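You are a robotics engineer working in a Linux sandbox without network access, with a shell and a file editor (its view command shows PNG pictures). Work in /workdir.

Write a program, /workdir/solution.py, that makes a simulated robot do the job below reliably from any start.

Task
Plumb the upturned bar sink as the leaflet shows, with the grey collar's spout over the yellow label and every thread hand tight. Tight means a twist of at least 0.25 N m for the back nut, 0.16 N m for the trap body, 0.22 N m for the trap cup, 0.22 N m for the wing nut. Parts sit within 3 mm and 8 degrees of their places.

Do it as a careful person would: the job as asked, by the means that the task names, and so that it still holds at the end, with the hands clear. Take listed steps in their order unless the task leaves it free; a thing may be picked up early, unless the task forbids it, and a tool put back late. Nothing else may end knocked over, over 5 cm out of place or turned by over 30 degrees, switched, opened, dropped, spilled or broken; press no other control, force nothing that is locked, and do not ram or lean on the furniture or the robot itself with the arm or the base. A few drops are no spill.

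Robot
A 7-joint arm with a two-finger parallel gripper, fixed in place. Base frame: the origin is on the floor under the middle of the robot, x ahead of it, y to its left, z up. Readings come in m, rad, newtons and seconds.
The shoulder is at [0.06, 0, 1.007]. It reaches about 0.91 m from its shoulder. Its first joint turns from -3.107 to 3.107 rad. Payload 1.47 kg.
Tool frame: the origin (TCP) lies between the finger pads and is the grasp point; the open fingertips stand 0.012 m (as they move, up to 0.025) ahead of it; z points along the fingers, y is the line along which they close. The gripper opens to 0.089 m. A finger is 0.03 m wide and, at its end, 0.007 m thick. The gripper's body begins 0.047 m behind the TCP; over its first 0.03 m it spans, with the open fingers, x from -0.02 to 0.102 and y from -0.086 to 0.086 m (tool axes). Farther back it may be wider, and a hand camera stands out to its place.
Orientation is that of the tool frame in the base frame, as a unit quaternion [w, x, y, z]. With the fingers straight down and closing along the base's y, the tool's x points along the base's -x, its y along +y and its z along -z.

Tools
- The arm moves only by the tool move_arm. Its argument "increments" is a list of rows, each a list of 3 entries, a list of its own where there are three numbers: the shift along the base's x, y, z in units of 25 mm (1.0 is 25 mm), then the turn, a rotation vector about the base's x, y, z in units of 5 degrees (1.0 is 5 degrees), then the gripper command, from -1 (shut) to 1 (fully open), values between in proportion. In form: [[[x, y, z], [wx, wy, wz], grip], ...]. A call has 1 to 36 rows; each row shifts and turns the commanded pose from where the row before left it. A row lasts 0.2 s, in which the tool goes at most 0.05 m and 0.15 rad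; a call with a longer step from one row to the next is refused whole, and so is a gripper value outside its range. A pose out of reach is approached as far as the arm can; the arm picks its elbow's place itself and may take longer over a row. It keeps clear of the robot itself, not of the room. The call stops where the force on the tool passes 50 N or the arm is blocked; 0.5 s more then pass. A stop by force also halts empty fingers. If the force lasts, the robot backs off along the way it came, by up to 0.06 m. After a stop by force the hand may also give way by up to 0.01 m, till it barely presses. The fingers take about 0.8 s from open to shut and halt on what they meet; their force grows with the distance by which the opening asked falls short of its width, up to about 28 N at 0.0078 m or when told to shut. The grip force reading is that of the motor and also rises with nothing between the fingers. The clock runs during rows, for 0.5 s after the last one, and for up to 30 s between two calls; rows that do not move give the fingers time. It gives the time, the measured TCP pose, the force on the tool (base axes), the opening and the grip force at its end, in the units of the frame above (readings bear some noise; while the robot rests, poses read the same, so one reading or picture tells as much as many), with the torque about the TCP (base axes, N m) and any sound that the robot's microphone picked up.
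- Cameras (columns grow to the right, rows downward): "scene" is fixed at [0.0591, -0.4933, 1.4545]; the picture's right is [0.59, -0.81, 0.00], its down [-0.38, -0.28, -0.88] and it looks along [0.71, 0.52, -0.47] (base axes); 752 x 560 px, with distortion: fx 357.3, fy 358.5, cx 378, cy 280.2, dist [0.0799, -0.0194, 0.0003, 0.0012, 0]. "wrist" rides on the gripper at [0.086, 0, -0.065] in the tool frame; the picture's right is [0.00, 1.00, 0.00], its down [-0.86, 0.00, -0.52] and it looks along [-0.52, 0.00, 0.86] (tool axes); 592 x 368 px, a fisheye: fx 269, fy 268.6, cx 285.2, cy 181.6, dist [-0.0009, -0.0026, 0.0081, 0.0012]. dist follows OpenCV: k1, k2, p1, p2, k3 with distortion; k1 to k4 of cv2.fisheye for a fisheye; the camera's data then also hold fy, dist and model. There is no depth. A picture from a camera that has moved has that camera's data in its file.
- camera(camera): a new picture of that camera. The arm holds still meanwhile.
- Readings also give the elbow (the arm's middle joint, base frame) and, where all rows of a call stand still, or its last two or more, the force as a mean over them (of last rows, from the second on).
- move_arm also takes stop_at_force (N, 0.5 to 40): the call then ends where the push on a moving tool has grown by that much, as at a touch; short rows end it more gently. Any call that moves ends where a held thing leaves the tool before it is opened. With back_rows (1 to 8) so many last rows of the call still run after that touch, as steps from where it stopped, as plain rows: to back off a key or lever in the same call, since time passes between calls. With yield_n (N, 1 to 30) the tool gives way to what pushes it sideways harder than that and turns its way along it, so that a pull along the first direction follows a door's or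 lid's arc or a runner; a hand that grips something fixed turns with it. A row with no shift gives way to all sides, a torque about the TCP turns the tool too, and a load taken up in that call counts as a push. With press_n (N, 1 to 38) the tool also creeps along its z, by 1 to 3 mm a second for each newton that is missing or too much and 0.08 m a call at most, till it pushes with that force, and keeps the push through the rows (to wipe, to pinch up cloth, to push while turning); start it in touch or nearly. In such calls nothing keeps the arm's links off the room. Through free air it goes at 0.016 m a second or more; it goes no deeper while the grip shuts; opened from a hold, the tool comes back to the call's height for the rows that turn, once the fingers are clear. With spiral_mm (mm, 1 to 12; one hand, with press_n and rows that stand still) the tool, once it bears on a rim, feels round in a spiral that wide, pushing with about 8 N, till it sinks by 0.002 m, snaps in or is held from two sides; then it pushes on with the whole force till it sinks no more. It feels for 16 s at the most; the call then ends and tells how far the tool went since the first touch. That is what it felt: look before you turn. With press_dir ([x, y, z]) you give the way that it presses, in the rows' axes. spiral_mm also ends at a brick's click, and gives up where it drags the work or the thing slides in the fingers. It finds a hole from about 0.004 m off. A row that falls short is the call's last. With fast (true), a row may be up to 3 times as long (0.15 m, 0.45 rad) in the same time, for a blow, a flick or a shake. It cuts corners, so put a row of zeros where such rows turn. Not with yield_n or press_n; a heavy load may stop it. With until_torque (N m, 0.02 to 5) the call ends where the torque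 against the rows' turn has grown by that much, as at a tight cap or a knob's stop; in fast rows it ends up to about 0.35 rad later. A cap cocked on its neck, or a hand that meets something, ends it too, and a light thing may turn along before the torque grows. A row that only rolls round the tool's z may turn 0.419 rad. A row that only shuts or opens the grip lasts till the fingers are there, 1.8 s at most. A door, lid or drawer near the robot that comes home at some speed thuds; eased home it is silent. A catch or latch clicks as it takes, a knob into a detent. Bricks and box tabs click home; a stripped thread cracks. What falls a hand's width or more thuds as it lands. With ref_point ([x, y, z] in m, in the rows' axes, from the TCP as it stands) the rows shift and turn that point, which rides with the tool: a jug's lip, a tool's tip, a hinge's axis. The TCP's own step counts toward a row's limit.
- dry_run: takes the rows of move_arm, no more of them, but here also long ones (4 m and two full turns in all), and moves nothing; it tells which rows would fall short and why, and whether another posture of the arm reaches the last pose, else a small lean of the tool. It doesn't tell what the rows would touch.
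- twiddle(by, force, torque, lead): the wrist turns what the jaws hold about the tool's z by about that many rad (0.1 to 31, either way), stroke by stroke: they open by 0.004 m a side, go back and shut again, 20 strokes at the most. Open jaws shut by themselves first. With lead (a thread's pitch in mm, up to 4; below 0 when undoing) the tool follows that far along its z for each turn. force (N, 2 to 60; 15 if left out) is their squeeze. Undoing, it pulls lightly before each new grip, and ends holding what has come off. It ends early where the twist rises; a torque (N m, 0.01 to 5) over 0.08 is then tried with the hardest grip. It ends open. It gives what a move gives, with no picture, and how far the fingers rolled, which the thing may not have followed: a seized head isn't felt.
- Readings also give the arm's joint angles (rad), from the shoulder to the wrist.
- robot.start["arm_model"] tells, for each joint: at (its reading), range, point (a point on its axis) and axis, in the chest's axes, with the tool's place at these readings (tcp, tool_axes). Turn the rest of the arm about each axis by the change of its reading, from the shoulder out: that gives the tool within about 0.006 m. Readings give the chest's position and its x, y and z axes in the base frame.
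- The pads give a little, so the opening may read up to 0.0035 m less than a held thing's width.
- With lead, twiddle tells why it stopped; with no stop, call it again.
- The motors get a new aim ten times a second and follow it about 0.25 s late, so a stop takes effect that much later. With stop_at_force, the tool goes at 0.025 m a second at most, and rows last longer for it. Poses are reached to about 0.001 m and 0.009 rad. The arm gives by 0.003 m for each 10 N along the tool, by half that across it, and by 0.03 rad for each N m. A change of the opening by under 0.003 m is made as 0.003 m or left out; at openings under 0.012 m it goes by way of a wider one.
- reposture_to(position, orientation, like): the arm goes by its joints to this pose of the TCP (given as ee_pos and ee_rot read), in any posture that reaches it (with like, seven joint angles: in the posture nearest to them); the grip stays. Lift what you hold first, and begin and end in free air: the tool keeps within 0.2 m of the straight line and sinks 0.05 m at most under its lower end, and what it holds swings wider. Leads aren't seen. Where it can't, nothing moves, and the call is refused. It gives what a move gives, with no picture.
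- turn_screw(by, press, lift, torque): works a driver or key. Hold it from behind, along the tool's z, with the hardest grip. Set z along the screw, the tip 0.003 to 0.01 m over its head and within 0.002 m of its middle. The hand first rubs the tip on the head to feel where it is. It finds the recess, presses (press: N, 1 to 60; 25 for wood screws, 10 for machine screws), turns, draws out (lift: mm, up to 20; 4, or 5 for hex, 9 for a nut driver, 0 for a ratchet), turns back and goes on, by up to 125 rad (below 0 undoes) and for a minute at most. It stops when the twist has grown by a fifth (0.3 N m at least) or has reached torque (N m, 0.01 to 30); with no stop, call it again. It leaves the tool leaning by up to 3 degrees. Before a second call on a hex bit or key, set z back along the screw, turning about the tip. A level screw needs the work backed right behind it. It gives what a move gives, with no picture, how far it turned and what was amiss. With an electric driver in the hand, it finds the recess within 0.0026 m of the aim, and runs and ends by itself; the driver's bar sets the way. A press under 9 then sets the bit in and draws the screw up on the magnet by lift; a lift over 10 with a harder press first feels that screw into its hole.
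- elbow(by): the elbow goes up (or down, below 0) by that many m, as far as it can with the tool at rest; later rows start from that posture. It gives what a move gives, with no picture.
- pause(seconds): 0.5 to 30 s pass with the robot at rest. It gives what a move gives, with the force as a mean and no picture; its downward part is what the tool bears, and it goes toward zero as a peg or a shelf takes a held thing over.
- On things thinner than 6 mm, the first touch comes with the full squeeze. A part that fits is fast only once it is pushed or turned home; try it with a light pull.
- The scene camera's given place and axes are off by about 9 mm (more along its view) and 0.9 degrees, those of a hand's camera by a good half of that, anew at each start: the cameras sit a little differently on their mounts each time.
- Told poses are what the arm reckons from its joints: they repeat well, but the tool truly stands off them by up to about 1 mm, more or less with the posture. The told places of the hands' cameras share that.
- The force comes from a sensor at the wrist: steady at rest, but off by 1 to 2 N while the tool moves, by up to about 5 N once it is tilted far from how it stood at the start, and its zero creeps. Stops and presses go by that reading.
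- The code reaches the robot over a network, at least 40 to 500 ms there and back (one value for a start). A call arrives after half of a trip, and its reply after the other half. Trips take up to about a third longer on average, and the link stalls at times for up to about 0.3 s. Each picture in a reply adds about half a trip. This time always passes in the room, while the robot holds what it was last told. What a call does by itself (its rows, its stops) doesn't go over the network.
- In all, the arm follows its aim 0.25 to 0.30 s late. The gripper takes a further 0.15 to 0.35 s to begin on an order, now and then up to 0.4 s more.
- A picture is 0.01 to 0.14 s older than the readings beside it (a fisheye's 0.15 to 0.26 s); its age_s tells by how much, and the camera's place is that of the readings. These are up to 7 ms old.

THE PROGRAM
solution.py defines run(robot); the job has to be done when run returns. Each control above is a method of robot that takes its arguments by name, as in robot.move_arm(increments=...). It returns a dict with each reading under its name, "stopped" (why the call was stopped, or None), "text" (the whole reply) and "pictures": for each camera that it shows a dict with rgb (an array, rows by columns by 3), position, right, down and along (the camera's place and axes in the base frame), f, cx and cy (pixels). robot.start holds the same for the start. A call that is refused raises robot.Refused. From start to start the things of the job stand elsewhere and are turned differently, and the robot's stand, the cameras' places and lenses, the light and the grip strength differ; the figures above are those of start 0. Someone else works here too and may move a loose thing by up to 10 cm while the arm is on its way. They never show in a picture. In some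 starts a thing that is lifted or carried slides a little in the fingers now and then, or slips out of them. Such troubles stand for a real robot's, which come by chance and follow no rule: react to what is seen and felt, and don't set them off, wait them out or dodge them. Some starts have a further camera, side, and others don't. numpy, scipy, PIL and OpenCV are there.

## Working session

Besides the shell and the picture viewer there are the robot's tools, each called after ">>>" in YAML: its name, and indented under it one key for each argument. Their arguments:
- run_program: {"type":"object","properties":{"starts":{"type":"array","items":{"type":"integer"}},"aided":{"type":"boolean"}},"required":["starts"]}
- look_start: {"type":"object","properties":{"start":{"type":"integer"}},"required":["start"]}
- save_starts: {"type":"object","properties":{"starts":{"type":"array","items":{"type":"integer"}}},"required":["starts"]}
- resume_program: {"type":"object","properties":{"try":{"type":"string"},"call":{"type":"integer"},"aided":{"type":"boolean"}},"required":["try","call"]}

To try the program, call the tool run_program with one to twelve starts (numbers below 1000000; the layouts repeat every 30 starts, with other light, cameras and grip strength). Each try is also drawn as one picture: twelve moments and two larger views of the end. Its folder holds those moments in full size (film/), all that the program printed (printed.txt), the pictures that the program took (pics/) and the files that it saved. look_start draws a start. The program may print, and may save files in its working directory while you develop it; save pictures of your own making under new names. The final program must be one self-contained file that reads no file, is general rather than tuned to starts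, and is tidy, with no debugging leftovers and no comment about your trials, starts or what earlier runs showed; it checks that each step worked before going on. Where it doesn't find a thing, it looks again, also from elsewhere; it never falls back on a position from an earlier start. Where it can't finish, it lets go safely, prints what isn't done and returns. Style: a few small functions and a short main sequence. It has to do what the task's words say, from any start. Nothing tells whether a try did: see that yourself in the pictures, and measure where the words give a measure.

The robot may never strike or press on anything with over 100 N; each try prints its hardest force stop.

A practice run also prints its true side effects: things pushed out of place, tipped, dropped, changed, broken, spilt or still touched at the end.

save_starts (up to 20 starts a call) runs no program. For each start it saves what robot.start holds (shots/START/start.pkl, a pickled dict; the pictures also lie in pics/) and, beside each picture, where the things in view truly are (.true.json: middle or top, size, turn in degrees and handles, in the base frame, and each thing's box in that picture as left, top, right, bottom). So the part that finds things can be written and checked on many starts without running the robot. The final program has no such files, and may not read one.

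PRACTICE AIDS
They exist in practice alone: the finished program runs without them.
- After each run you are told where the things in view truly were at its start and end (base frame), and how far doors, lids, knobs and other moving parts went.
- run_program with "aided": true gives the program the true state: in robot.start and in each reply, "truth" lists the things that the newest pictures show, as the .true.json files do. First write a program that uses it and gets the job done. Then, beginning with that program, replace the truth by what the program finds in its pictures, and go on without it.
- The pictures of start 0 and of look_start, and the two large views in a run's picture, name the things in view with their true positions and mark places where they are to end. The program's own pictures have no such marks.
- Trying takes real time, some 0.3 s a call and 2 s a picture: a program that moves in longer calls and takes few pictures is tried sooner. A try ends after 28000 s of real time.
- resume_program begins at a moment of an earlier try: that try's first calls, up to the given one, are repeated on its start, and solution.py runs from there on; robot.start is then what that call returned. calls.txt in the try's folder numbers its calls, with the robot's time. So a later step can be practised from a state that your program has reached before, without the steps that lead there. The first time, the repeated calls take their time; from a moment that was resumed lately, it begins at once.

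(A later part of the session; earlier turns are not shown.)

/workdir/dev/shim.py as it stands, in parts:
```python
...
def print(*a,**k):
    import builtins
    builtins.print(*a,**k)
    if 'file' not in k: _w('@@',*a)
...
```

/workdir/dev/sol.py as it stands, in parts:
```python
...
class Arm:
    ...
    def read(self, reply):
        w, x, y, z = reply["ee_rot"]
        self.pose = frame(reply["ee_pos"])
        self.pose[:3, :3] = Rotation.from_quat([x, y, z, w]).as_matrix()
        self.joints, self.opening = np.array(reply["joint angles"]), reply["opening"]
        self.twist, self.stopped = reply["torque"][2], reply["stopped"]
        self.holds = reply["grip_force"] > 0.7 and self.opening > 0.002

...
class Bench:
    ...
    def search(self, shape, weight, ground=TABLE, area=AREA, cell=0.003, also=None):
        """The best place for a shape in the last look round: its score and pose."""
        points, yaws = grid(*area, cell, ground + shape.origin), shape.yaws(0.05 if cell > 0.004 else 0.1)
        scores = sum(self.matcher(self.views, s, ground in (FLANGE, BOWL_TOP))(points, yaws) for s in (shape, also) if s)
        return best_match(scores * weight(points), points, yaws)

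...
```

```bash
cd /workdir && cat src/2_sight.py src/4_bench.py
```

```text
# ---------------------------------------------------------------- sight

PLAN, SPACE, SLANT, YAW, MOUNT = [0, 1], [0, 1, 2], [3, 4], [5], [6, 7, 8, 9, 10, 11]      # what a fit may change


class View:
    """A wrist picture that can be read at any point of the room."""

    def __init__(self, picture, mount):
        self.picture, self.mount = picture, mount
        self.told = frame(picture["position"])
        self.told[:3, :3] = Rotation.from_matrix(np.transpose([picture[k] for k in ("right", "down", "along")])).as_matrix()
        self.rgb = cv2.GaussianBlur(np.asarray(picture["rgb"], np.float32), (0, 0), 0.6)
        red, green, blue = np.log(self.rgb + 4).transpose(2, 0, 1)
        self.tones = np.dstack([(red + green + blue) / 3, red - blue, green - (red + blue) / 2])
        self.tones[self.fingers()] = np.nan

    @property
    def pose(self):
        return self.told @ nudge(self.mount)

    def fingers(self):
        """The broad dark patches that reach from the picture's lower edge up to the fingertips."""
        grey = self.rgb.mean(2)
        dark = cv2.morphologyEx(np.uint8(grey < 0.45 * np.median(grey)), cv2.MORPH_OPEN, np.ones((9, 9), np.uint8))
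        dark[:int(self.picture["cy"]) + 20] = 0
        patches = cv2.connectedComponents(dark)[1]
        return cv2.dilate(np.uint8(np.isin(patches, patches[-12:]) & (patches > 0)), np.ones((5, 5), np.uint8)) > 0

    def sample(self, image, points):
        seen, lens = carry(inv(self.pose), points), self.picture
        radius = np.hypot(seen[..., 0], seen[..., 1]) + 1e-9
        angle = np.arctan2(radius, seen[..., 2])
        scale = angle * np.polyval([*lens["dist"][::-1], 1.0], angle ** 2) / radius
        columns = np.float32(lens["f"] * scale * seen[..., 0] + lens["cx"])
        rows = np.float32(lens["fy"] * scale * seen[..., 1] + lens["cy"])
        return cv2.remap(image, columns, rows, cv2.INTER_LINEAR, borderValue=(np.nan,) * 3)

    def facing(self, outline):
        """Which points of an outline are turned to the lens and not hidden behind one of its rods."""
        rays, rods = self.rays(outline)[0], outline[outline[:, 9] > 0][::2]
        middles = rods[:, :3] - self.pose[:3, 3]
        depth = np.sum(middles * rods[:, 3:6], axis=1) / (rays @ rods[:, 3:6].T + 1e-12)
        hidden = (abs(depth - 0.49) < 0.49) & (norm(depth[..., None] * rays[:, None] - middles, axis=-1) < 0.9 * rods[:, 9])
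        return ((np.sum(outline[:, 6:9] * unit(rays), axis=1) < -0.1) | (outline[:, 9] > 0)) & ~hidden.any(1)

    def rays(self, outline):
        """The ray from the lens to each point of an outline, and the direction across the edge there."""
        rays = outline[:, :3] - self.pose[:3, 3]
        across = unit(np.cross(outline[:, 3:6], rays))
        return rays + across * outline[:, 9:], across

    def contrast(self, outline, shifts, pixels=0.8):
        """How much the colour changes within some pixels across each point of an outline, for each of some shifts."""
        rays, across = self.rays(outline)
        points = self.pose[:3, 3] + rays[:, None] + shifts
        step = pixels * (across * norm(rays, axis=1, keepdims=True) / self.picture["f"])[:, None]
        return np.nan_to_num(norm(self.sample(self.rgb, points + step) - self.sample(self.rgb, points - step), axis=-1))

    def edges(self, outline, reach):
        """The sharpest edge near each point: the plane through it and the lens, and whether there is one."""
        rays, across = self.rays(outline)
        shifts = across[:, None] * np.linspace(-reach, reach, 41)[:, None]
        contrast = self.contrast(outline, shifts)
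        best = contrast.argmax(1)
        planes = unit(np.cross(outline[:, 3:6], rays + shifts[np.arange(len(best)), best])) @ self.pose[:3, :3]
        return planes, (best > 0) & (best < 40) & (contrast.max(1) > 8) & self.facing(outline)


def refine(views, outline, pose, free, reaches):
    """Pull an outline onto the edges in some views. Free are entries of the pose's change (0 to 5) and of the
    camera's mount (6 to 11). Gives the pose and the share of the outline that lies on an edge."""
    mount = views[0].mount
    for reach in reaches:
        found = [view.edges(placed(outline, pose), reach) for view in views]

        def misses(values):
            change = np.zeros(12)
            change[free] = values
            points = carry(pose @ nudge(change[:6]), outline[:, :3])
            pixels = []
            for view, (planes, ok) in zip(views, found):
                seen = carry(inv(view.pose @ nudge(change[6:])), points)
                pixels.append((view.picture["f"] * (np.sum(planes * seen, 1) + outline[:, 9]) / norm(seen, axis=1))[ok])
            return np.concatenate([*pixels, 30 * values])

        best = least_squares(misses, np.zeros(len(free)), loss="cauchy", f_scale=max(0.4, 200 * reach), x_scale=0.001)
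        change = np.zeros(12)
        change[free] = best.x
        pose = pose @ nudge(change[:6])
        mount += change[6:]
    in_sight = sum(np.sum(view.facing(placed(outline, pose))) for view in views)
    return pose, np.sum(abs(best.fun[:-len(free)]) < 0.8) / max(in_sight, 1)


def sweep(view, outline, pose, reach, turns, cell=0.001, pixels=0.8):
    """Of the poses within reach and turned by one of some turns, the one that lays an outline on the most contrast."""
    shifts = grid((0, 0), reach, cell).reshape(-1, 3)
    best = (-1, pose)
    for turn in turns:
        turned = pose @ frame((), turn)
        seen = placed(outline, turned)
        facing = view.facing(seen)
        if facing.any():
            support = np.sqrt(np.minimum(view.contrast(seen[facing], shifts, pixels), 60)).mean(0)
            best = max(best, (support.max(), frame(shifts[support.argmax()]) @ turned), key=lambda option: option[0])
    return best[1]


def trace(view, outline, pose, reach, turns=(0,)):
    """Find an outline within reach of where it should be, and turned by about one of some turns."""
    return refine([view], outline, sweep(view, outline, pose, reach, turns), PLAN + YAW * (len(turns) > 1), (0.0013, 0.001, 0.001))


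def table_tone(views):
    """The colour of the table: the bluest large surface in front of the robot."""
    points = grid((0.6, 0.15), 0.3, 0.005, TABLE)
    tones = np.vstack([view.sample(view.tones, points).reshape(-1, 3) for view in views])
    tones = tones[np.isfinite(tones[:, 0])]
    return np.median(tones[tones[:, 1] < np.percentile(tones[:, 1], 40)], axis=0)


def likeness(views, white_point, colour, points):
    """How much points look like a colour, 0 to 1, with most trust in the views from straight above."""
    middle, spread = COLOURS[colour]
    total, weights = 0.0, 0.02
    for view in views:
        like = np.exp(-np.sum(((view.sample(view.tones, points) - white_point - middle) / spread) ** 2, axis=-1) ** 2)
        weight = np.isfinite(like) * unit(view.pose[:3, 3] - points)[..., 2] ** 4
        total, weights = total + weight * np.nan_to_num(like), weights + weight
    return total / weights


def novelty(before, after, points):
    """How much points have changed between two sets of views from the same poses, exposure aside, 0 to 1."""
    total, weights = np.zeros(points.shape[:-1]), 0.2
    for old, new in zip(before, after):
        gain = np.median((new.rgb[::4, ::4] + 4) / (old.rgb[::4, ::4] + 4), axis=(0, 1))
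        then = np.minimum(gain * (old.sample(old.rgb, points) + 4), 255 * np.minimum(gain, 1))
        now = np.minimum(new.sample(new.rgb, points) + 4, 255 * np.minimum(gain, 1))
        change = norm(np.log(now / then), axis=-1)
        total, weights = total + np.nan_to_num(1 - np.exp(-(change / 0.17) ** 2)), weights + np.isfinite(change)
    return total / weights


def matches(cue, shape, points, yaws, surround=1.0):
    """For each yaw and each point of a grid: how much of a cue lies within the shape, less a share of what lies round it."""
    cell = points[0, 1, 0] - points[0, 0, 0]
    band = max(0.007, 3 * cell)
    seen = np.mean([cue(points + (0, 0, z)) for z in shape.levels], axis=0)
    near = grid((0, 0), shape.radius + band, cell)
    scores = []
    for yaw in yaws:
        gap = outside(shape.boxes, carry(frame((), -yaw), near))
        if shape.bore:
            gap = np.maximum(gap, shape.bore - norm(near, axis=-1))
        face = np.clip(0.5 - gap / cell, 0, 1)
        rim = np.clip(0.5 - (gap - band) / cell, 0, 1) - face
        scores.append(cv2.filter2D(seen, -1, face / face.sum() - surround * rim / rim.sum(), borderType=cv2.BORDER_CONSTANT))
    return np.array(scores)


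def best_match(scores, points, yaws):
    yaw, *cell = np.unravel_index(scores.argmax(), scores.shape)
    return scores.max(), frame(points[tuple(cell)], yaws[yaw])


def trace_askew(view, form, pose):
    """Find the outline of a flat part that leans on something, whichever way, and does not reach into the table."""
    starts = [pose @ frame((), way) @ leaning(0.4, 0, 0, -way) for way in np.arange(0, 6.2, np.pi / 4)]
    fits = [refine([view], form.outline, sweep(view, form.outline, start, 0.014, [0], 0.002, 2.5), SPACE + SLANT,
                   (0.004, 0.003, 0.002, 0.0013, 0.001)) for start in starts]
    fits = [fit for fit in fits if fit[0][2, 3] - form.width / 2 * np.sin(slant_of(fit[0])) > TABLE - 0.005]
    return max(fits, key=lambda fit: fit[1], default=(pose, 0))


def recognise(view, match, form, place, ground):
    """Fit a form near a place, by its match with a cue and then by its edges. Gives how well each fits, and the pose."""
    points, yaws = grid(place, 0.04 + form.radius, 0.002, ground + form.origin), form.yaws(0.1)
    near = norm(points[..., :2] - place, axis=-1) < 0.025
    score, pose = best_match(match(points, yaws) * near, points, yaws)
    if form.height > 0.025 or form.becomes or ground in (FLANGE, BOWL_TOP):
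        pose = sweep(view, form.outline, pose, 0.024 if form.colour in PALE else 0.012, yaws, 0.002, 2.5)
    level, share = trace(view, form.outline, pose, 0.007, np.arange(-0.15, 0.16, 0.03) if form.period else [0])
    if share < 0.55 and form.height < 0.02 and not form.becomes:
        askew, fit = trace_askew(view, form, raised(pose, 0.008 * (ground < RAILS)))
        if fit > share + 0.15:
            return score, fit, askew
    return score, share, level

# ---------------------------------------------------------------- what lies where

SURVEY_HEIGHT = 1.04
SURVEY = [(0.45, 0, -0.45), (0.45, 0, 0.25), (0.45, 0, 0.9),            # radius, tilt, bearing
          (0.62, 0.54, 0.95), (0.62, 0.54, 0.48), (0.62, 0.54, 0), (0.62, 0.54, -0.5)]
CALIBRATION = [(0, -0.05, 0, 1.0), (-2, 0, 0.06, 1.0), (-2, 0, 0, 0.95),  # turn, ahead, aside, height
               (0, 0, 0, 0.95), (2, 0, 0, 0.95), (2, 0, -0.06, 1.0)]
AREA = (0.6, 0.1), 0.69
RAMP = 1.5          # rise over run of a carried part's way


class Bench:
    """The things on the table, as the wrist camera last showed them."""

    def __init__(self, arm):
        self.arm, self.mount = arm, np.zeros(6)
        self.poses, self.loose = {}, list(FORMS)
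        self.in_vain, self.missed = [], []      # places without the part of this step; places and yaws of failed grips
        self.before, self.after = [], []        # views of the sink from before that part was taken and since it was lost
        self.stack = [(BOWL.boxes, BOWL_TOP), (disc(0.021), ON_TAIL["rim"]), (disc(0.004, STUD), ON_STUD["rim"])]
        self.top, self.turned = ON_TAIL["rim"], 0.0
        self.views = self.white_point = self.bare = self.held = None

    def cruise(self, hang=0.025):
        """A height of the TCP at which something that hangs from it passes over everything."""
        return self.top + hang + 0.05

    def post(self, step, z):
        return carry(self.poses[SINK], (step.post, 0, z - TABLE))

    def form(self, part):
        """The form in which a part lies there, or None."""
        return next((form for form in FORMS[part] if form in self.poses), None)

    def look(self):
        return View(self.arm.robot.camera(camera="wrist")["pictures"]["wrist"], self.mount)

    def look_round(self, offset=0.0):
        self.views = []
        for radius, tilt, bearing in SURVEY:
            pos = carry(frame(self.arm.pivots[0, :2], bearing + offset), (radius, 0, max(SURVEY_HEIGHT, self.cruise())))
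            self.arm.travel(hand(pos, bearing + offset, tilt), pos[2])
            self.views.append(self.look())
        self.white_point, points = table_tone(self.views), grid(*AREA, 0.01, TABLE)
        bare = cv2.erode(likeness(self.views, self.white_point, "table", points), np.ones((11, 11), np.uint8)) > 0.5
        self.bare = points[bare]

    def look_at_sink(self):
        """Views of the sink from three sides."""
        arm, place, views = self.arm, self.poses[SINK][:3, 3], []
        arm.travel(arm.way_up(hand(place + (0, 0, 0.2), arm.bearing(place) - 2.1), SURVEY_HEIGHT + 0.02)[-1], self.cruise())
        for turn in (-2.1, -2.1, 0):
            views.append(self.look())
            arm.roll(turn)
        return views

    def calibrate(self):
        """Learn how the camera sits on its mount from pictures of the sink."""
        sink, views = self.poses[SINK], []
        for turn, ahead, aside, z in CALIBRATION:
            yaw = self.arm.bearing(sink[:3, 3]) + turn
            self.arm.travel(hand(carry(frame(sink[:2, 3], yaw), (ahead, -aside, z)), yaw), z)
            views.append(self.look())
        marks = np.vstack([TAIL_EDGE, LABEL_EDGE])
        seen = np.concatenate([trace(view, marks, sink, 0.03)[0][:2, 3] for view in views])
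        terms = np.vstack([np.c_[np.eye(2), -view.pose[:2, :2]] for view in views])
        sink[:2, 3], self.mount[:2] = np.split(np.linalg.lstsq(terms, seen, rcond=None)[0], 2)
        sink, share = refine(views, marks, sink, PLAN + YAW + MOUNT, (0.006, 0.004, 0.002))
        if share < 0.65:
            self.mount[:] = 0
            raise Trouble("the sink's edges do not fit the pictures")
        self.poses[SINK] = refine(views, SINK.outline, sink, PLAN + YAW + MOUNT, (0.004, 0.002, 0.0012))[0]
        note("calibrated", SINK, self.poses[SINK], share=share)

    def matcher(self, views, shape, on_sink):
        """How a shape is told from its ground: by its colour or, if it is pale and on the sink, by the change it made."""
        if on_sink and shape.colour in PALE:
            return partial(matches, partial(novelty, self.before, self.after), replace(shape, bore=0), surround=0.3)
        return partial(matches, partial(likeness, views, self.white_point, shape.colour), shape)

    def search(self, shape, weight, ground=TABLE, area=AREA, cell=0.003, also=None):
        """The best place for a shape in the last look round: its score and pose."""
        points, yaws = grid(*area, cell, ground + shape.origin), shape.yaws(0.05 if cell > 0.004 else 0.1)
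        scores = sum(self.matcher(self.views, s, ground in (FLANGE, BOWL_TOP))(points, yaws) for s in (shape, also) if s)
        return best_match(scores * weight(points), points, yaws)

    def gap(self, shape, points):
        return outside(shape.boxes, carry(inv(self.poses[shape]), points))

    def find_sink(self):
        score, pose = self.search(SINK, lambda p: 1, cell=0.006, also=LABEL)
        if score < 0.3:
            raise Trouble("the sink is not in sight")
        self.poses[SINK] = refine(self.views, SINK.outline, pose, PLAN + YAW, (0.008, 0.004, 0.002))[0]

    def find_furniture(self):
        """The leaflet, turned so that it leans away along its y, and the seal rest."""
        leaflet = self.search(LEAFLET, lambda p: (self.gap(SINK, p) > 0.01) & (p[..., 0] > 0.6), cell=0.006)[1]
        self.poses[LEAFLET] = leaflet @ frame((), np.pi * (leaflet[0, 1] < 0))
        earlier, self.poses[REST] = self.poses.get(REST), self.search(REST, lambda p: 1)[1]
        if earlier is not None:
            self.turn_rest(heading(earlier))

    def turn_rest(self, rails):
        rest = self.poses[REST]
        self.poses[REST] = rest @ frame((), np.round((rails - heading(rest)) / (np.pi / 2)) * np.pi / 2)

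    def grounds(self, form, lost):
        """Where a form may lie, each as a height, an area and a weight for the places in it."""
        def off(boxes, points):
            return outside(boxes, carry(inv(self.poses[SINK]), points))

        yield TABLE, AREA, lambda p: (self.gap(REST, p) > 0) & (self.gap(SINK, p) > 0.008 * (not lost))
        if lost or form.height < 0.006:
            yield RAILS, (self.poses[REST][:2, 3], 0.18), lambda p: self.gap(REST, p) < 0
        if lost:
            area, stud = (self.poses[SINK][:2, 3], 0.3), disc(0.015, STUD)
            marks = disc(0.03) + LABEL.boxes * (form.colour == "brass")
            yield FLANGE, area, lambda p: (self.gap(SINK, p) < 0.005) & (off(BOWL.boxes, p) > 0.005) & (off(stud, p) > 0)
            yield BOWL_TOP, area, lambda p: (off(BOWL.boxes, p) < -0.015) & (off(marks, p) > 0.005)

    def inland(self, points):
        """How far places lie from the edge of the table."""
        sides = ConvexHull(self.bare[:, :2]).equations
        return 0.05 - (points[..., :2] @ sides[:, :2].T + sides[:, 2]).max(-1)

    def free(self, points):
        """Whether places lie over the table, within reach, before the leaflet and away from the parts found so far."""
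        behind = carry(inv(self.poses[LEAFLET]), points)
        hidden = (abs(behind[..., 0]) < 0.22) & (behind[..., 1] > 0)
        taken = np.any([self.gap(shape, points) < 0.008 for shape in self.poses if shape not in (SINK, REST)], axis=0)
        return (self.inland(points) > -0.008) & ~hidden & ~taken & (norm(points[..., :2] - self.arm.pivots[0, :2], axis=-1) < 0.9)

    def find(self, forms, trust, lost=False):
        """Note the likeliest form and place of a part, if there is one."""
        options = [(*self.search(form, lambda p: self.free(p) * trust(p) * weight(p), ground, area), form)
                   for form in forms for ground, area, weight in self.grounds(form, lost)]
        score, pose, form = max(options, key=lambda option: option[0])
        note("survey", form, pose, score=score, form=forms.index(form))
        if score > 0.15 * trust(pose[:3, 3]):
            self.poses[form] = pose

    def find_parts(self, lost):
        """Find the loose parts but a lost one. Those that had a place come first and are rather looked for there."""
        known = {part: (form, self.poses.pop(form)[:3, 3]) for part in self.loose if (form := self.form(part))}
        for part in sorted(self.loose, key=lambda part: part not in known):
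            form, place = known.get(part, (FORMS[part][0], 0))
            if part is not lost:
                self.find([form], lambda p: 1 + 0.7 * (norm((p - place)[..., :2], axis=-1) < 0.012))

    def promise(self, points):
        """How likely places are to hold a lost part: less at the table's edge and where it has been looked for in vain."""
        looks = sum(norm((points - place)[..., :2], axis=-1) < 0.03 for place in self.in_vain)
        return 0.6 ** looks * np.clip(0.5 + 25 * self.inland(points), 0.5, 1)

    def find_lost(self, part):
        """Look for a part in every form and also on top of things."""
        self.poses.pop(self.form(part), None)
        self.find(FORMS[part], self.promise, True)
        return self.form(part)

    def survey(self, offset, lost):
        self.look_round(offset)
        self.find_sink()
        if not self.mount.any():
            self.calibrate()
        first = REST not in self.poses
        self.find_furniture()
        self.find_parts(lost)
        self.after = self.look_at_sink() if lost and self.before else []
        if first and all(part in self.poses for part in GASKETS):
            between = self.poses[GASKETS[0]] - self.poses[GASKETS[1]]
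            self.turn_rest(np.arctan2(between[1, 3], between[0, 3]))

    def locate(self, part):
        """Look closely at a part under the hand: in which form and where does it lie?"""
        view, thought = self.look(), self.form(part)
        pose = self.poses.pop(thought)
        gap = self.gap(SINK, pose[:3, 3])
        on_sink, ground = self.after and gap < 0.015, max(pose[2, 3] - thought.origin, FLANGE if gap < 0 else TABLE)
        options = [(*recognise(view, self.matcher([view], form, on_sink), form, pose[:2, 3], ground), form) for form in FORMS[part]]
        score, share, pose, form = max(options, key=lambda o: o[0] * o[1] ** 3 * (1.2 if o[3] is thought else 1))
        note("locate", form, pose, score=score, share=share, slant=np.degrees(slant_of(pose)), form=FORMS[part].index(form), all=[o[:2] for o in options])
        if share < 0.35 or score * share < 0.06:
            raise Trouble("it is not where it was seen")
        self.poses[form] = pose

    def track_sink(self, view, mouth):
        """Follow the sink's small shifts by the mouth that the next part goes on."""
        sink = trace(view, mouth, self.poses[SINK], 0.008)[0]
        sink = refine([view], np.vstack([mouth, LABEL_EDGE]), sink, PLAN + YAW, (0.003, 0.002))[0]
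        sink, share = refine([view], mouth, sink, PLAN + YAW, (0.001, 0.001))
        note("track", SINK, sink, share=share)
        if share < 0.25:
            raise Trouble("the sink is not where it was seen")
        self.poses[SINK] = sink

    def obstacles(self, but):
        """Upright prisms, each as a pose, a plan and the height of its top."""
        prisms = [(self.poses[SINK], boxes, top) for boxes, top in self.stack if SINK not in but]
        prisms += [(self.poses[REST], REST_RAILS, RAILS)] * (REST not in but)
        prisms += [(self.poses[LEAFLET], [(0, 0.016 * k, 0.21, 0.012, 0)], TABLE + 0.023 * (k + 1)) for k in range(12)
                   if LEAFLET not in but]
        return prisms + [(pose, shape.boxes, pose[2, 3] + shape.height) for shape, pose in self.poses.items() if shape not in but]

    def clearance(self, balls, but=(), ground=TABLE):
        """The least gap between some balls and the things that stand higher than a ground; the table counts for all
        but the fingers."""
        over_table = (balls[:, 2] - balls[:, 3] - TABLE)[balls[:, 3] > 0.02]
        gaps = [prism_gap(balls, pose, boxes, top) for pose, boxes, top in self.obstacles(but) if top > ground + 0.002]
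        return min(over_table.min(initial=1), *gaps)

    def headroom(self, balls):
        """How far some balls have to rise to pass over the things near them, with a ramp before each."""
        tops = [TABLE]
        for pose, boxes, top in self.obstacles([LEAFLET]):
            side = outside(boxes, carry(inv(pose), balls[:, :3])) - balls[:, 3]
            tops.append(top - RAMP * np.maximum(side - 0.035, 0))
        return max(np.max(top - balls[:, 2] + balls[:, 3]) for top in tops) + 0.022

    def open_places(self):
        """Bare places on the table that the upright hand reaches; first those that are near, roomy and off the edge."""
        radius = norm(self.bare[:, :2] - self.arm.pivots[0, :2], axis=-1)
        points = self.bare[(radius > 0.36) & (radius < 0.68) & (np.round(100 * self.bare[:, :2]) % 3 == 0).all(1)]
        room = np.min([outside(boxes, carry(inv(pose), points)) for pose, boxes, _ in self.obstacles(())], axis=0)
        worth = np.minimum(room, 0.1) + 0.4 * np.minimum(self.inland(points), 0.2) - 0.2 * norm(points - self.arm.pose[:3, 3], axis=1)
        return [points[i] for i in np.argsort(-worth) if room[i] > 0.055]


def prism_gap(balls, pose, boxes, top):
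    side, above = outside(boxes, carry(inv(pose), balls[:, :3])), balls[:, 2] - top
    return np.min(np.where((side > 0) & (above > 0), np.hypot(side, above), np.maximum(side, above)) - balls[:, 3])
```

```bash
cd /workdir && for s in 351 349 347 339; do echo == $s; grep -n "trap body" runs/059_start$s/log.txt | grep -v stroke | cut -c1-220; done; cat dev/shim.py
```

```text
== 351
51:## survey trap body score=0.7 form=0 at [ 0.588 -0.125  0.768] yaw -10.5 ERR [-0.9 -0.1  3. ] -0.5 tilt 90
674:## locate trap body score=0.56 share=0.53 slant=0.0 form=0 all=[[0.56, 0.53], [0.44, 0.25], [0.48, 0.39], [0.52, 0.2], [0.39, 0.15], [0.4, 0.19], [0.58, 0.24]] at [ 0.5886 -0.1248  0.768 ] yaw -11.2 ERR [-0.3  0.   3
680:## took trap body  at [ 0.5886 -0.1246  0.768 ] yaw -11.2 ERR [ 0.  -0.7  3. ] -2.2 tilt 90
703:## locate trap body score=0.48 share=0.62 slant=0.0 form=1 all=[[0.46, 0.3], [0.48, 0.62], [0.46, 0.3], [0.43, 0.29], [0.35, 0.34], [0.34, 0.37], [0.48, 0.16]] at [ 0.5104 -0.2706  0.74  ] yaw 41.6 ERR [-0.9 -1.4  0.
713:## took trap body  at [ 0.5103 -0.2706  0.74  ] yaw 41.6 ERR [-0.  -1.5  0. ] -0.4 tilt 0
726:## hold trap body  at [0.6029 0.0519 0.9408] yaw -169.7 ERR [ 0.1 -0.4 -0.2] 0.3 tilt 0
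727:## plan trap body share=0.59 shift=[-1.43, -0.23, 2.0] at [0.6031 0.0504 0.9388] yaw -169.7 ERR [ 0.3 -1.8 -2.2] 0.3 tilt 0
792:## fitted trap body  bar sink [0.623, 0.105, 0.818] 6.0 0 | trap body [0.599, 0.112, 0.92] -46.0 0 t=1141.5 n=654
== 349
50:## survey trap body score=0.52 form=0 at [ 0.459 -0.146  0.768] yaw -62.1 ERR [ 0.9 -1.8  3. ] -1.1 tilt 90
467:## survey trap body score=0.93 form=0 at [ 0.456 -0.143  0.768] yaw -56.3 ERR [-2.1  1.2  3. ] 4.7 tilt 90
744:## locate trap body score=0.54 share=0.49 slant=0.0 form=0 all=[[0.54, 0.49], [0.45, 0.22], [0.47, 0.31], [0.52, 0.33], [0.37, 0.27], [0.37, 0.25], [0.55, 0.25]] at [ 0.4575 -0.1448  0.768 ] yaw -61.9 ERR [-0.6 -0.6 
754:## took trap body  at [ 0.458  -0.1446  0.768 ] yaw -61.9 ERR [ 0.2 -1.5  3. ] -1.9 tilt 90
778:## locate trap body score=0.46 share=0.79 slant=0.0 form=1 all=[[0.45, 0.22], [0.46, 0.79], [0.45, 0.21], [0.42, 0.3], [0.33, 0.34], [0.32, 0.32], [0.47, 0.18]] at [ 0.6    -0.2103  0.74  ] yaw 51.2 ERR [-0.5 -1.4  0
784:## took trap body  at [ 0.5999 -0.2106  0.74  ] yaw 51.2 ERR [-0.7 -1.7 -0. ] 0.2 tilt 0
796:## hold trap body  at [0.5329 0.1133 0.9406] yaw -173.0 ERR [-0.  -0.8  0.6] 0.0 tilt 0
797:## plan trap body share=0.66 shift=[-1.15, 0.22, 2.0] at [0.5334 0.1122 0.9386] yaw -173.0 ERR [ 0.4 -1.9 -1.4] 0.0 tilt 0
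855:## fitted trap body  bar sink [0.555, 0.165, 0.818] 3.0 0 | trap body [0.534, 0.172, 0.92] -56.0 0 t=1272.1 n=708
== 347
50:## survey trap body score=0.69 form=0 at [ 0.696 -0.17   0.768] yaw -16.2 ERR [ 0.3 -1.6  3. ] -0.2 tilt 90
611:## locate trap body score=0.54 share=0.68 slant=0.0 form=0 all=[[0.54, 0.68], [0.45, 0.25], [0.48, 0.52], [0.52, 0.27], [0.39, 0.21], [0.4, 0.24], [0.6, 0.24]] at [ 0.6957 -0.1688  0.768 ] yaw -16.6 ERR [-0.1 -0.4  3
618:## took trap body  at [ 0.6957 -0.1687  0.768 ] yaw -16.6 ERR [ 0.3 -0.2  3. ] -1.6 tilt 90
643:## locate trap body score=0.48 share=0.71 slant=0.0 form=1 all=[[0.45, 0.2], [0.48, 0.71], [0.46, 0.35], [0.43, 0.34], [0.34, 0.39], [0.34, 0.36], [0.48, 0.17]] at [ 0.6608 -0.3002  0.74  ] yaw 45.9 ERR [ 0.3 -0.3  0
653:## took trap body  at [ 0.6607 -0.3003  0.74  ] yaw 45.9 ERR [ 0.2 -0.4  0. ] -0.1 tilt 0
666:## hold trap body  at [0.5457 0.1396 0.9409] yaw 4.7 ERR [ 0.1 -0.4 -0.1] -0.3 tilt 0
667:## plan trap body share=0.57 shift=[-1.29, -0.28, 2.0] at [0.5458 0.1409 0.9389] yaw 4.7 ERR [ 0.2  0.9 -2.1] -0.3 tilt 0
730:## fitted trap body  bar sink [0.525, 0.088, 0.818] 178.0 0 | trap body [0.544, 0.082, 0.92] 107.0 0 t=1012.5 n=597
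== 339
50:## survey trap body score=0.63 form=0 at [ 0.45  -0.101  0.768] yaw 34.4 ERR [-1.4 -1.8  3. ] 0.4 tilt 90
530:## survey trap body score=1.09 form=0 at [ 0.45  -0.101  0.768] yaw 34.4 ERR [-1.4 -1.8  3. ] 0.4 tilt 90
648:## locate trap body score=0.58 share=0.5 slant=0.0 form=0 all=[[0.58, 0.5], [0.46, 0.24], [0.49, 0.3], [0.53, 0.32], [0.4, 0.15], [0.41, 0.2], [0.58, 0.28]] at [ 0.4517 -0.0989  0.768 ] yaw 32.7 ERR [0.3 0.3 3. ] -1.
658:## took trap body  at [ 0.4517 -0.0989  0.768 ] yaw 32.7 ERR [0.2 0.3 3. ] -1.3 tilt 90
680:## locate trap body score=0.43 share=0.73 slant=0.0 form=1 all=[[0.43, 0.24], [0.43, 0.73], [0.44, 0.29], [0.41, 0.26], [0.3, 0.26], [0.29, 0.32], [0.45, 0.19]] at [ 0.5404 -0.2106  0.74  ] yaw 49.9 ERR [ 0.6 -0.8  0
690:## took trap body  at [ 0.5405 -0.2101  0.74  ] yaw 49.9 ERR [ 0.8 -0.4 -0. ] -0.1 tilt 0
702:## hold trap body  at [0.4743 0.0768 0.9411] yaw -174.8 ERR [-0.1  0.8  0.1] 0.2 tilt 0
703:## plan trap body share=0.42 shift=[-0.01, -0.08, -0.0] at [0.4742 0.0768 0.9411] yaw -174.8 ERR [-0.2  0.7  0.1] 0.2 tilt 0
770:## fitted trap body  bar sink [0.489, 0.124, 0.818] 1.0 0 | trap body [0.451, 0.138, 0.92] 14.0 0 t=1051.6 n=629
import time as _time, traceback as _tb
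_T={'meta':[], 'last':{}, 'n':0, 'things':[]}
_log=open('log.txt','w')
def _w(*a):
    print(*a,file=_log); _log.flush()
def _truth(shape,pose):
    c=[t for t in _T['things'] if t['name'] in shape.name or shape.name in t['name']]
    if not c: return None
    t=min(c,key=lambda t:norm(np.array(t['centre'])-pose[:3,3]) if pose is not None else -t['centre'][2])
    return t
def _origin(t):
    c=np.array(t['centre'],float); y=np.radians(t['yaw']); u=np.array([np.cos(y),np.sin(y),0]); v=np.array([-u[1],u[0],0])
    if t['name']=='bar sink': return c-0.035*u-(0,0,0.078),y
    if t['name']=='overflow collar': return c+0.014*u-(0,0,0.009),y+np.pi
    if t['name']=='trap body': return (c-0.016*u-0.008*v,y+np.pi/2) if t['tilt']>45 else (c-0.016*v-(0,0,0.037),y+np.pi)
    return c-(0,0,t['size'][2]/2),y
def _form(k): return next((f.index(k) for f in FORMS.values() if k in f),0)
def note(tag,shape,pose,**k):
    s=f"## {tag} {shape.name} "+' '.join(f'{a}={np.round(b,2).tolist()}' for a,b in k.items())
    if tag=='fitted':
        _R.camera(camera='wrist') if _T['aided'] else None
        s+=' '+' | '.join(f"{t['name']} {t['centre']} {t['yaw']} {t['tilt']}" for t in _T['things'] if t['name'] in shape.name or t['name']=='bar sink')
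        s+=f" t={_T.get('time')} n={_T['n']}"
    elif tag not in('stroke','push'):
        t=_truth(shape,pose); s+=f" at {np.round(pose[:3,3],4)} yaw {np.degrees(heading(pose)):.1f}"
        if t:
            o,y=_origin(t); s+=f" ERR {np.round(1000*(pose[:3,3]-o),1)} {np.degrees(wrap(heading(pose)-y)):.1f} tilt {t['tilt']}"
    _w(s)
class _Spy:
    def __init__(s,r): s.r=r; s.start=r.start; s.Refused=r.Refused
    def __getattr__(s,name):
        def call(**k):
            who='>'.join(f.name for f in _tb.extract_stack()[:-1] if f.name in globals() and f.name not in('run','_run','fit','put_on','fetch','finish','_pick') or f.name in('travel','settle','survey','feel','grip','roll'))
            try: r=getattr(s.r,name)(**k)
            except s.Refused as e: _w('REFUSED',who,name,e); raise
            _T['n']+=1; _T['last']=r
            if name=='camera':
                _T['things']=r.get('truth',[]); _w(_T['n'],who,'camera')
                b=_T.get('bench'); h=b and b.held
                _T['meta'].append(dict(n=_T['n'],who=who,truth=_T['things'],mount=b and b.mount.copy(),pose=b and b.arm.pose.copy(),opening=b and b.arm.opening,white=b and b.white_point,
                    held=h and (h.part.name,_form(h.part),h.inside.copy()),poses=b and {(k.name,_form(k)):v.copy() for k,v in b.poses.items()}))
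                import pickle; pickle.dump(_T['meta'],open('meta.pkl','wb'))
                return r
            _T['time']=r['time']
            w,x,y,z=r['ee_rot']; R=Rotation.from_quat([x,y,z,w]).as_matrix()
            extra=[l for l in r['text'].split('\n') if l.split(':')[0] not in ('time','ee_pos','ee_rot','wrist_force','torque','opening','grip_force','joint angles','elbow','chest position','chest axes','mean force','stopped','joints allow a turn about the tool\'s z of') and l!=r['stopped']]
            _w(_T['n'],f"{r['time']}",who,name[:3],*[a for a in k if a in('press_n','spiral_mm')],r['ee_pos'],f"y{np.arctan2(R[1,0],R[0,0]):.2f} t{np.degrees(np.arccos(np.clip(-R[2,2],-1,1))):.0f} j{r['joint angles'][6]:.2f} F{r['wrist_force']} T{r['torque'][2]} o{r['opening']} g{r['grip_force']}",('STOP '+r['stopped'][:110]) if r['stopped'] else '',*extra)
            return r
        return call
_run=run
_init=Bench.__init__
def _i(s,arm): _init(s,arm); _T['bench']=s
Bench.__init__=_i
_pick=pick_up
def pick_up(bench,step):
    _pick(bench,step)
    if _T['aided']: _R.camera(camera='wrist'); note('took',bench.held.part,bench.arm.pose@bench.held.inside)
def print(*a,**k):
    import builtins
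    builtins.print(*a,**k)
    if 'file' not in k: _w('@@',*a)
def run(robot):
    global _R
    _R=_Spy(robot); _T['aided']='truth' in robot.start
    _run(_R)
```

```bash
cd /workdir && sed -n 722,750p runs/059_start351/log.txt | cut -c1-230; echo; sed -n 662,684p runs/059_start347/log.txt | cut -c1-230; echo; sed -n 699,716p runs/059_start339/log.txt | cut -c1-230
```

```text
## way sink j=[-0.01, 0.0, 0.01, -0.01, -0.01, 0.0, 0.01] at [0.6025 0.052  1.0252] yaw 107.1 ERR [ 14.3 -49.3 285.2] 101.1 tilt 0
595 1031.2 line_up>sight_post>bring mov [0.6027, 0.0516, 1.0252] y1.86 t0 j-1.77 F[-1.0, 0.6, -1.5] T0.0 o0.0445 g27.2 
596 line_up>sight_post camera
## track sink share=0.43 at [0.5876 0.1037 0.74  ] yaw 9.8 ERR [-0.6  2.3  0. ] 3.8 tilt 0
## hold trap body  at [0.6029 0.0519 0.9408] yaw -169.7 ERR [ 0.1 -0.4 -0.2] 0.3 tilt 0
## plan trap body share=0.59 shift=[-1.43, -0.23, 2.0] at [0.6031 0.0504 0.9388] yaw -169.7 ERR [ 0.3 -1.8 -2.2] 0.3 tilt 0
597 1034.6 line_up mov [0.5873, 0.1047, 1.0081] y1.93 t0 j-1.73 F[-1.3, 0.7, -1.3] T0.0 o0.0445 g27.1 
598 1036.0 line_up mov [0.5869, 0.1044, 0.9897] y1.93 t0 j-1.73 F[-1.2, 0.7, -1.1] T0.0 o0.0445 g27.3 
599 1037.1 line_up>settle mov [0.5869, 0.1044, 0.9895] y1.93 t0 j-1.73 F[-1.1, 0.8, -1.3] T-0.01 o0.0445 g27.6 
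600 1038.1 line_up>settle mov [0.5869, 0.1056, 0.9894] y1.93 t0 j-1.72 F[-1.0, 0.7, -1.4] T-0.01 o0.0445 g27.6 
601 1039.2 line_up>settle mov [0.5869, 0.1056, 0.9894] y1.93 t0 j-1.72 F[-1.1, 0.6, -1.4] T-0.01 o0.0445 g27.1 
602 1040.3 line_up>settle mov [0.5877, 0.1048, 0.9892] y1.93 t0 j-1.73 F[-0.9, 0.9, -1.5] T-0.01 o0.0445 g27.0 
603 1042.5 lower>feel mov [0.5875, 0.1047, 0.9799] y1.93 t0 j-1.73 F[-1.2, 0.2, -0.5] T-0.01 o0.0445 g26.9 STOP stopped in row 8: the force on the tool changed by as much as was asked; the commanded pose now lies on the ro
604 1044.8 lower mov press_n [0.5873, 0.1053, 0.9797] y1.93 t0 j-1.72 F[-2.6, 0.6, 3.7] T-0.03 o0.0445 g27.5 
605 1048.2 lower mov press_n spiral_mm [0.5867, 0.1044, 0.9746] y1.94 t1 j-1.74 F[-1.4, 0.4, 0.3] T-0.01 o0.0445 g27.2 STOP stopped in row 3: it sank and bears again, or is held from two sides; the commanded pose is now the measur
606 1050.8 roll mov press_n [0.5889, 0.1031, 0.9742] y0.73 t1 j-0.54 F[0.1, -2.0, 2.2] T0.01 o0.0445 g27.3 
607 1052.9 let_go>grip mov [0.5887, 0.1031, 0.9742] y0.73 t1 j-0.54 F[-1.3, 0.2, -1.3] T-0.01 o0.0608 g0.2 
## way sink low=[] j=[0.22, 0.21, -0.03, 1.77, -0.0, 1.14, -0.54] at [0.5383 0.0945 1.0276] yaw 11.2 ERR [-49.8  -6.8 287.6] 5.2 tilt 0
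608 1054.2 look_again>sight_post>bring>travel mov [0.5878, 0.105, 1.0362] y0.73 t1 j-0.54 F[-1.1, 0.6, -0.9] T0.0 o0.0608 g0.0 
609 1055.0 look_again>sight_post>bring>travel mov [0.5888, 0.1032, 1.0369] y0.74 t1 j-0.55 F[-0.9, 0.3, -0.8] T-0.01 o0.0608 g0.1 
610 1056.5 look_again>sight_post>bring>travel rep [0.5376, 0.0941, 1.0377] y0.19 t0 j-0.00 F[-0.6, 0.1, -1.0] T-0.01 o0.0608 g0.0 
611 1057.6 look_again>sight_post>bring>travel mov [0.5381, 0.0941, 1.0275] y0.20 t0 j-0.00 F[-0.8, 0.8, -1.2] T-0.01 o0.0608 g0.0 
612 look_again>sight_post camera
## track sink share=0.57 at [0.5875 0.1007 0.74  ] yaw 7.9 ERR [-0.6 -0.7  0. ] 1.9 tilt 0
613 1059.2 tighten>round_strokes>grip mov [0.5381, 0.0941, 1.0277] y0.20 t0 j-0.00 F[-0.9, 0.6, -0.8] T0.0 o0.0576 g0.0 
614 1061.4 tighten>round_strokes>roll mov [0.5378, 0.0946, 1.0276] y3.10 t0 j-2.90 F[-0.8, 0.4, -1.0] T-0.01 o0.0576 g0.0 
615 1062.5 tighten>round_strokes mov [0.5877, 0.1005, 1.0277] y3.09 t0 j-2.91 F[-0.8, 0.2, -0.4] T0.0 o0.0576 g0.1 
616 1065.3 tighten>round_strokes mov [0.5874, 0.1007, 0.9732] y3.09 t0 j-2.90 F[-1.0, 0.5, -0.2] T0.0 o0.0576 g0.0 
617 1067.2 tighten>round_strokes>grip mov [0.5872, 0.1007, 0.9731] y3.09 t0 j-2.90 F[-1.5, 0.7, -0.2] T-0.01 o0.0445 g25.0 

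## way sink j=[-0.13, 0.0, 0.13, -0.0, -0.01, 0.0, 0.01] at [0.5447 0.1411 1.025 ] yaw -78.6 ERR [-10.3  50.1 285. ] 101.4 tilt 0
540 886.6 line_up>sight_post>bring mov [0.5456, 0.1403, 1.0248] y-1.37 t0 j1.66 F[0.8, 0.5, -0.4] T0.01 o0.0444 g27.7 
541 line_up>sight_post camera
## track sink share=0.48 at [0.5562 0.0856 0.74  ] yaw 177.3 ERR [ 1.2 -5.4  0. ] -2.7 tilt 0
## hold trap body  at [0.5457 0.1396 0.9409] yaw 4.7 ERR [ 0.1 -0.4 -0.1] -0.3 tilt 0
## plan trap body share=0.57 shift=[-1.29, -0.28, 2.0] at [0.5458 0.1409 0.9389] yaw 4.7 ERR [ 0.2  0.9 -2.1] -0.3 tilt 0
542 890.7 line_up mov [0.5566, 0.0851, 1.0069] y-1.42 t0 j1.59 F[0.7, 0.6, -0.4] T0.0 o0.0444 g27.6 
543 892.0 line_up mov [0.5569, 0.0853, 0.9889] y-1.42 t0 j1.60 F[0.6, 0.7, -0.2] T0.0 o0.0444 g27.8 
544 893.0 line_up>settle mov [0.5552, 0.085, 0.9887] y-1.42 t0 j1.59 F[0.5, 0.7, -0.5] T0.0 o0.0444 g27.3 
545 894.0 line_up>settle mov [0.5566, 0.0853, 0.9895] y-1.42 t0 j1.60 F[0.6, 0.8, -0.3] T0.0 o0.0444 g27.3 
546 895.0 line_up>settle mov [0.5562, 0.0846, 0.9892] y-1.42 t0 j1.59 F[0.6, 0.7, -0.4] T-0.01 o0.0444 g28.0 
547 897.2 lower>feel mov [0.5562, 0.0845, 0.9799] y-1.42 t0 j1.59 F[0.8, 0.7, 0.6] T-0.01 o0.0444 g27.7 STOP stopped in row 8: the force on the tool changed by as much as was asked; the commanded pose now lies on the ro
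548 899.4 lower mov press_n [0.5563, 0.0844, 0.9799] y-1.42 t0 j1.59 F[-0.5, 0.3, 3.8] T0.01 o0.0444 g27.8 
549 916.4 lower mov press_n spiral_mm [0.5541, 0.0803, 0.9751] y-1.47 t1 j1.63 F[1.5, 2.2, 8.4] T0.0 o0.0444 g26.6  the tool went since the first touch: [-0.0022, -0.0043, -0.0049]
550 920.2 roll mov press_n [0.5521, 0.0841, 0.977] y-2.65 t1 j2.81 F[-1.7, 4.5, 3.2] T0.07 o0.0444 g26.4 
551 922.3 let_go>grip mov [0.5521, 0.0843, 0.9768] y-2.65 t1 j2.81 F[0.6, 0.7, 0.3] T0.0 o0.0605 g0.3 
## way sink low=[] j=[0.14, 0.09, 0.03, 1.9, 0.01, 1.15, 2.81] at [0.506  0.0734 1.0276] yaw 9.3 ERR [-49.  -17.6 287.6] -170.7 tilt 0
552 923.3 look_again>sight_post>bring>travel mov [0.5523, 0.081, 1.036] y-2.65 t0 j2.82 F[0.7, 0.7, 0.1] T0.01 o0.0605 g0.0 
553 924.1 look_again>sight_post>bring>travel mov [0.5522, 0.0836, 1.0387] y-2.65 t1 j2.81 F[0.7, 0.7, 0.3] T0.0 o0.0605 g0.1 
554 928.1 look_again>sight_post>bring>travel rep [0.5065, 0.0738, 1.0383] y0.16 t0 j-0.00 F[0.8, 0.9, 0.4] T0.0 o0.0605 g0.0 
555 929.1 look_again>sight_post>bring>travel mov [0.5059, 0.0737, 1.0276] y0.16 t0 j0.00 F[0.7, 0.7, 0.3] T0.0 o0.0605 g0.0 
556 look_again>sight_post camera
## track sink share=0.3 at [0.5594 0.0886 0.74  ] yaw 177.4 ERR [ 4.4 -2.4  0. ] -2.6 tilt 0

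568 950.2 line_up>sight_post>bring mov [0.474, 0.0766, 1.0253] y1.97 t0 j-1.80 F[0.8, 0.2, 0.1] T0.0 o0.0439 g21.2 
569 line_up>sight_post camera
## track sink share=0.8 at [0.4544 0.123  0.74  ] yaw 1.1 ERR [ 0.4 -0.3  0. ] 0.1 tilt 0
## hold trap body  at [0.4743 0.0768 0.9411] yaw -174.8 ERR [-0.1  0.8  0.1] 0.2 tilt 0
## plan trap body share=0.42 shift=[-0.01, -0.08, -0.0] at [0.4742 0.0768 0.9411] yaw -174.8 ERR [-0.2  0.7  0.1] 0.2 tilt 0
570 953.4 line_up mov [0.4545, 0.1222, 1.005] y1.98 t0 j-1.70 F[0.7, 0.1, 0.3] T0.0 o0.0439 g20.0 
571 954.7 line_up mov [0.4548, 0.1219, 0.9869] y1.98 t0 j-1.70 F[0.5, 0.2, 0.4] T-0.01 o0.0439 g20.7 
572 955.7 line_up>settle mov [0.4544, 0.1235, 0.9881] y1.98 t0 j-1.70 F[0.3, 0.1, 0.3] T-0.01 o0.0439 g20.8 
573 956.8 line_up>settle mov [0.4538, 0.1225, 0.9868] y1.98 t0 j-1.70 F[0.6, 0.2, 0.4] T0.0 o0.0439 g20.4 
574 957.8 line_up>settle mov [0.4538, 0.1226, 0.9867] y1.98 t0 j-1.70 F[0.6, 0.2, 0.3] T-0.01 o0.0439 g20.8 
575 958.8 line_up>settle mov [0.4554, 0.1229, 0.9874] y1.98 t0 j-1.70 F[0.6, 0.4, 0.4] T0.0 o0.0439 g20.6 
576 961.3 lower>feel mov [0.4543, 0.123, 0.9736] y1.98 t0 j-1.70 F[0.3, 0.2, 1.2] T0.02 o0.0436 g20.0 STOP stopped in row 8: the force on the tool changed by as much as was asked; the commanded pose now lies on the ro
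577 963.9 roll mov press_n [0.4547, 0.1229, 0.9732] y0.77 t0 j-0.51 F[0.3, 0.2, 3.5] T-0.01 o0.0436 g20.2 
578 965.8 let_go>grip mov [0.4548, 0.123, 0.9725] y0.77 t0 j-0.51 F[0.8, 0.2, 1.0] T0.01 o0.0601 g0.0 
## way sink low=[] j=[0.09, -0.19, 0.2, 2.23, 0.04, 1.1, -0.51] at [0.4065 0.1081 1.0276] yaw 17.3 ERR [-47.5 -15.3 287.6] 16.3 tilt 0
579 967.0 look_again>sight_post>bring>travel mov [0.4548, 0.123, 1.0371] y0.77 t0 j-0.51 F[0.8, 0.2, 1.0] T-0.01 o0.0601 g0.1 
580 969.2 look_again>sight_post>bring>travel rep [0.4066, 0.1087, 1.0379] y0.30 t0 j0.00 F[1.1, 0.2, 0.9] T0.0 o0.0601 g0.1 
581 970.2 look_again>sight_post>bring>travel mov [0.4068, 0.1084, 1.0276] y0.30 t0 j0.00 F[0.9, 0.3, 1.0] T0.0 o0.0601 g0.1 
```

```bash
cd /workdir && grep -h -A1 "## hold" runs/05[0-9]_*/log.txt | grep -v '^--' | python3 -c "
import sys,re,collections
import numpy as np
L=sys.stdin.read().split('\n')
D=collections.defaultdict(list)
for a,b in zip(L,L[1:]):
    if a.startswith('## hold') and b.startswith('## plan') and 'ERR' in a and 'ERR' in b:
        name=a[8:a.index('  at')]
        f=lambda s:np.array(re.search(r'ERR \[([^\]]*)\]',s).group(1).split(),float)
        sh=eval(re.search(r'shift=(\[[^\]]*\])',b).group(1))
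        tilt=float(a.split('tilt')[-1])
        D[name].append((np.hypot(*f(a)[:2]),f(a)[2],np.hypot(*f(b)[:2]),f(b)[2],sh[2],float(re.search(r'share=([\d.]+)',b).group(1)),tilt))
for k,v in D.items():
    v=np.array(v); print(k,len(v),'before xy p50/p90/max',np.round(np.percentile(v[:,0],[50,90,100]),1),'z',np.round(np.percentile(abs(v[:,1]),[50,90,100]),1),'| after',np.round(np.percentile(v[:,2],[50,90,100]),1),'z',np.round(np.percentile(abs(v[:,3]),[50,90,100]),1),'slid',collections.Counter(np.round(v[:,4])))
v=np.array(D['trap body']); print(np.round(v[(abs(v[:,4])>0.5)|(v[:,0]>1.5)],1))
"
```

```text
blue washer 48 before xy p50/p90/max [0.6 1.  2.6] z [0.2 0.5 0.7] | after [0.6 1.1 2.5] z [0.2 0.5 0.7] slid Counter({np.float64(0.0): 48})
clamp disc 45 before xy p50/p90/max [0.6 1.2 1.6] z [0.3 0.7 4.8] | after [0.5 1.2 1.7] z [0.3 0.7 0.8] slid Counter({np.float64(-0.0): 44, np.float64(4.0): 1})
wing nut 44 before xy p50/p90/max [0.7 1.2 2.2] z [0.3 0.6 0.9] | after [0.7 1.2 1.9] z [0.3 0.6 0.9] slid Counter({np.float64(0.0): 44})
lower black gasket 35 before xy p50/p90/max [0.7 1.5 1.8] z [0.3 0.5 0.7] | after [0.7 1.2 1.6] z [0.3 0.5 0.7] slid Counter({np.float64(0.0): 35})
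overflow collar 35 before xy p50/p90/max [0.6 1.  1.5] z [0.2 0.5 0.7] | after [0.8 1.2 1.8] z [0.2 0.5 0.7] slid Counter({np.float64(-0.0): 35})
upper black gasket 36 before xy p50/p90/max [ 0.7  1.4 18.4] z [ 0.2  0.8 10.7] | after [ 0.7  1.2 19.1] z [0.2 0.8 6.4] slid Counter({np.float64(-0.0): 34, np.float64(6.0): 1, np.float64(4.0): 1})
back nut 34 before xy p50/p90/max [0.6 1.2 1.6] z [0.3 0.5 0.7] | after [0.6 1.2 1.6] z [0.3 0.5 0.7] slid Counter({np.float64(0.0): 34})
trap body 34 before xy p50/p90/max [0.8 1.7 2.7] z [0.2 1.6 2.8] | after [1.  2.1 3.2] z [0.3 2.1 2.8] slid Counter({np.float64(-0.0): 26, np.float64(2.0): 7, np.float64(4.0): 1})
red seal 35 before xy p50/p90/max [ 0.8  1.4 14.2] z [0.3 0.9 3.2] | after [ 0.8  1.6 13.1] z [0.3 0.9 4.8] slid Counter({np.float64(0.0): 32, np.float64(8.0): 1, np.float64(2.0): 1, np.float64(-2.0): 1})
dip tube 33 before xy p50/p90/max [0.5 1.1 1.3] z [0.3 0.6 0.7] | after [0.5 1.2 1.7] z [0.3 0.6 1.6] slid Counter({np.float64(0.0): 32, np.float64(2.0): 1})
trap cup 33 before xy p50/p90/max [0.6 1.2 1.6] z [0.3 0.5 3. ] | after [0.9 1.2 1.5] z [0.3 0.5 1. ] slid Counter({np.float64(0.0): 31, np.float64(-2.0): 2})
[[ 0.5  0.   0.9 -2.   2.   0.5  0. ]
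 [ 1.8 -0.1  2.2 -0.1  0.   0.4  0. ]
 [ 1.9  2.8  3.2  2.8  0.   0.3  5. ]
 [ 2.   2.   3.2  2.   0.   0.4  4. ]
 [ 0.4 -0.2  1.3 -2.2  2.   0.5  0. ]
 [ 1.4  2.   1.7 -0.   2.   0.4  2. ]
 [ 0.8 -0.1  0.7 -2.1  2.   0.6  0. ]
 [ 2.7  2.7  2.3 -1.3  4.   0.4  3. ]
 [ 0.4 -0.1  0.9 -2.1  2.   0.6  0. ]
 [ 0.8  0.6  1.9 -1.4  2.   0.7  0. ]
 [ 0.4 -0.2  1.8 -2.2  2.   0.6  0. ]]
```

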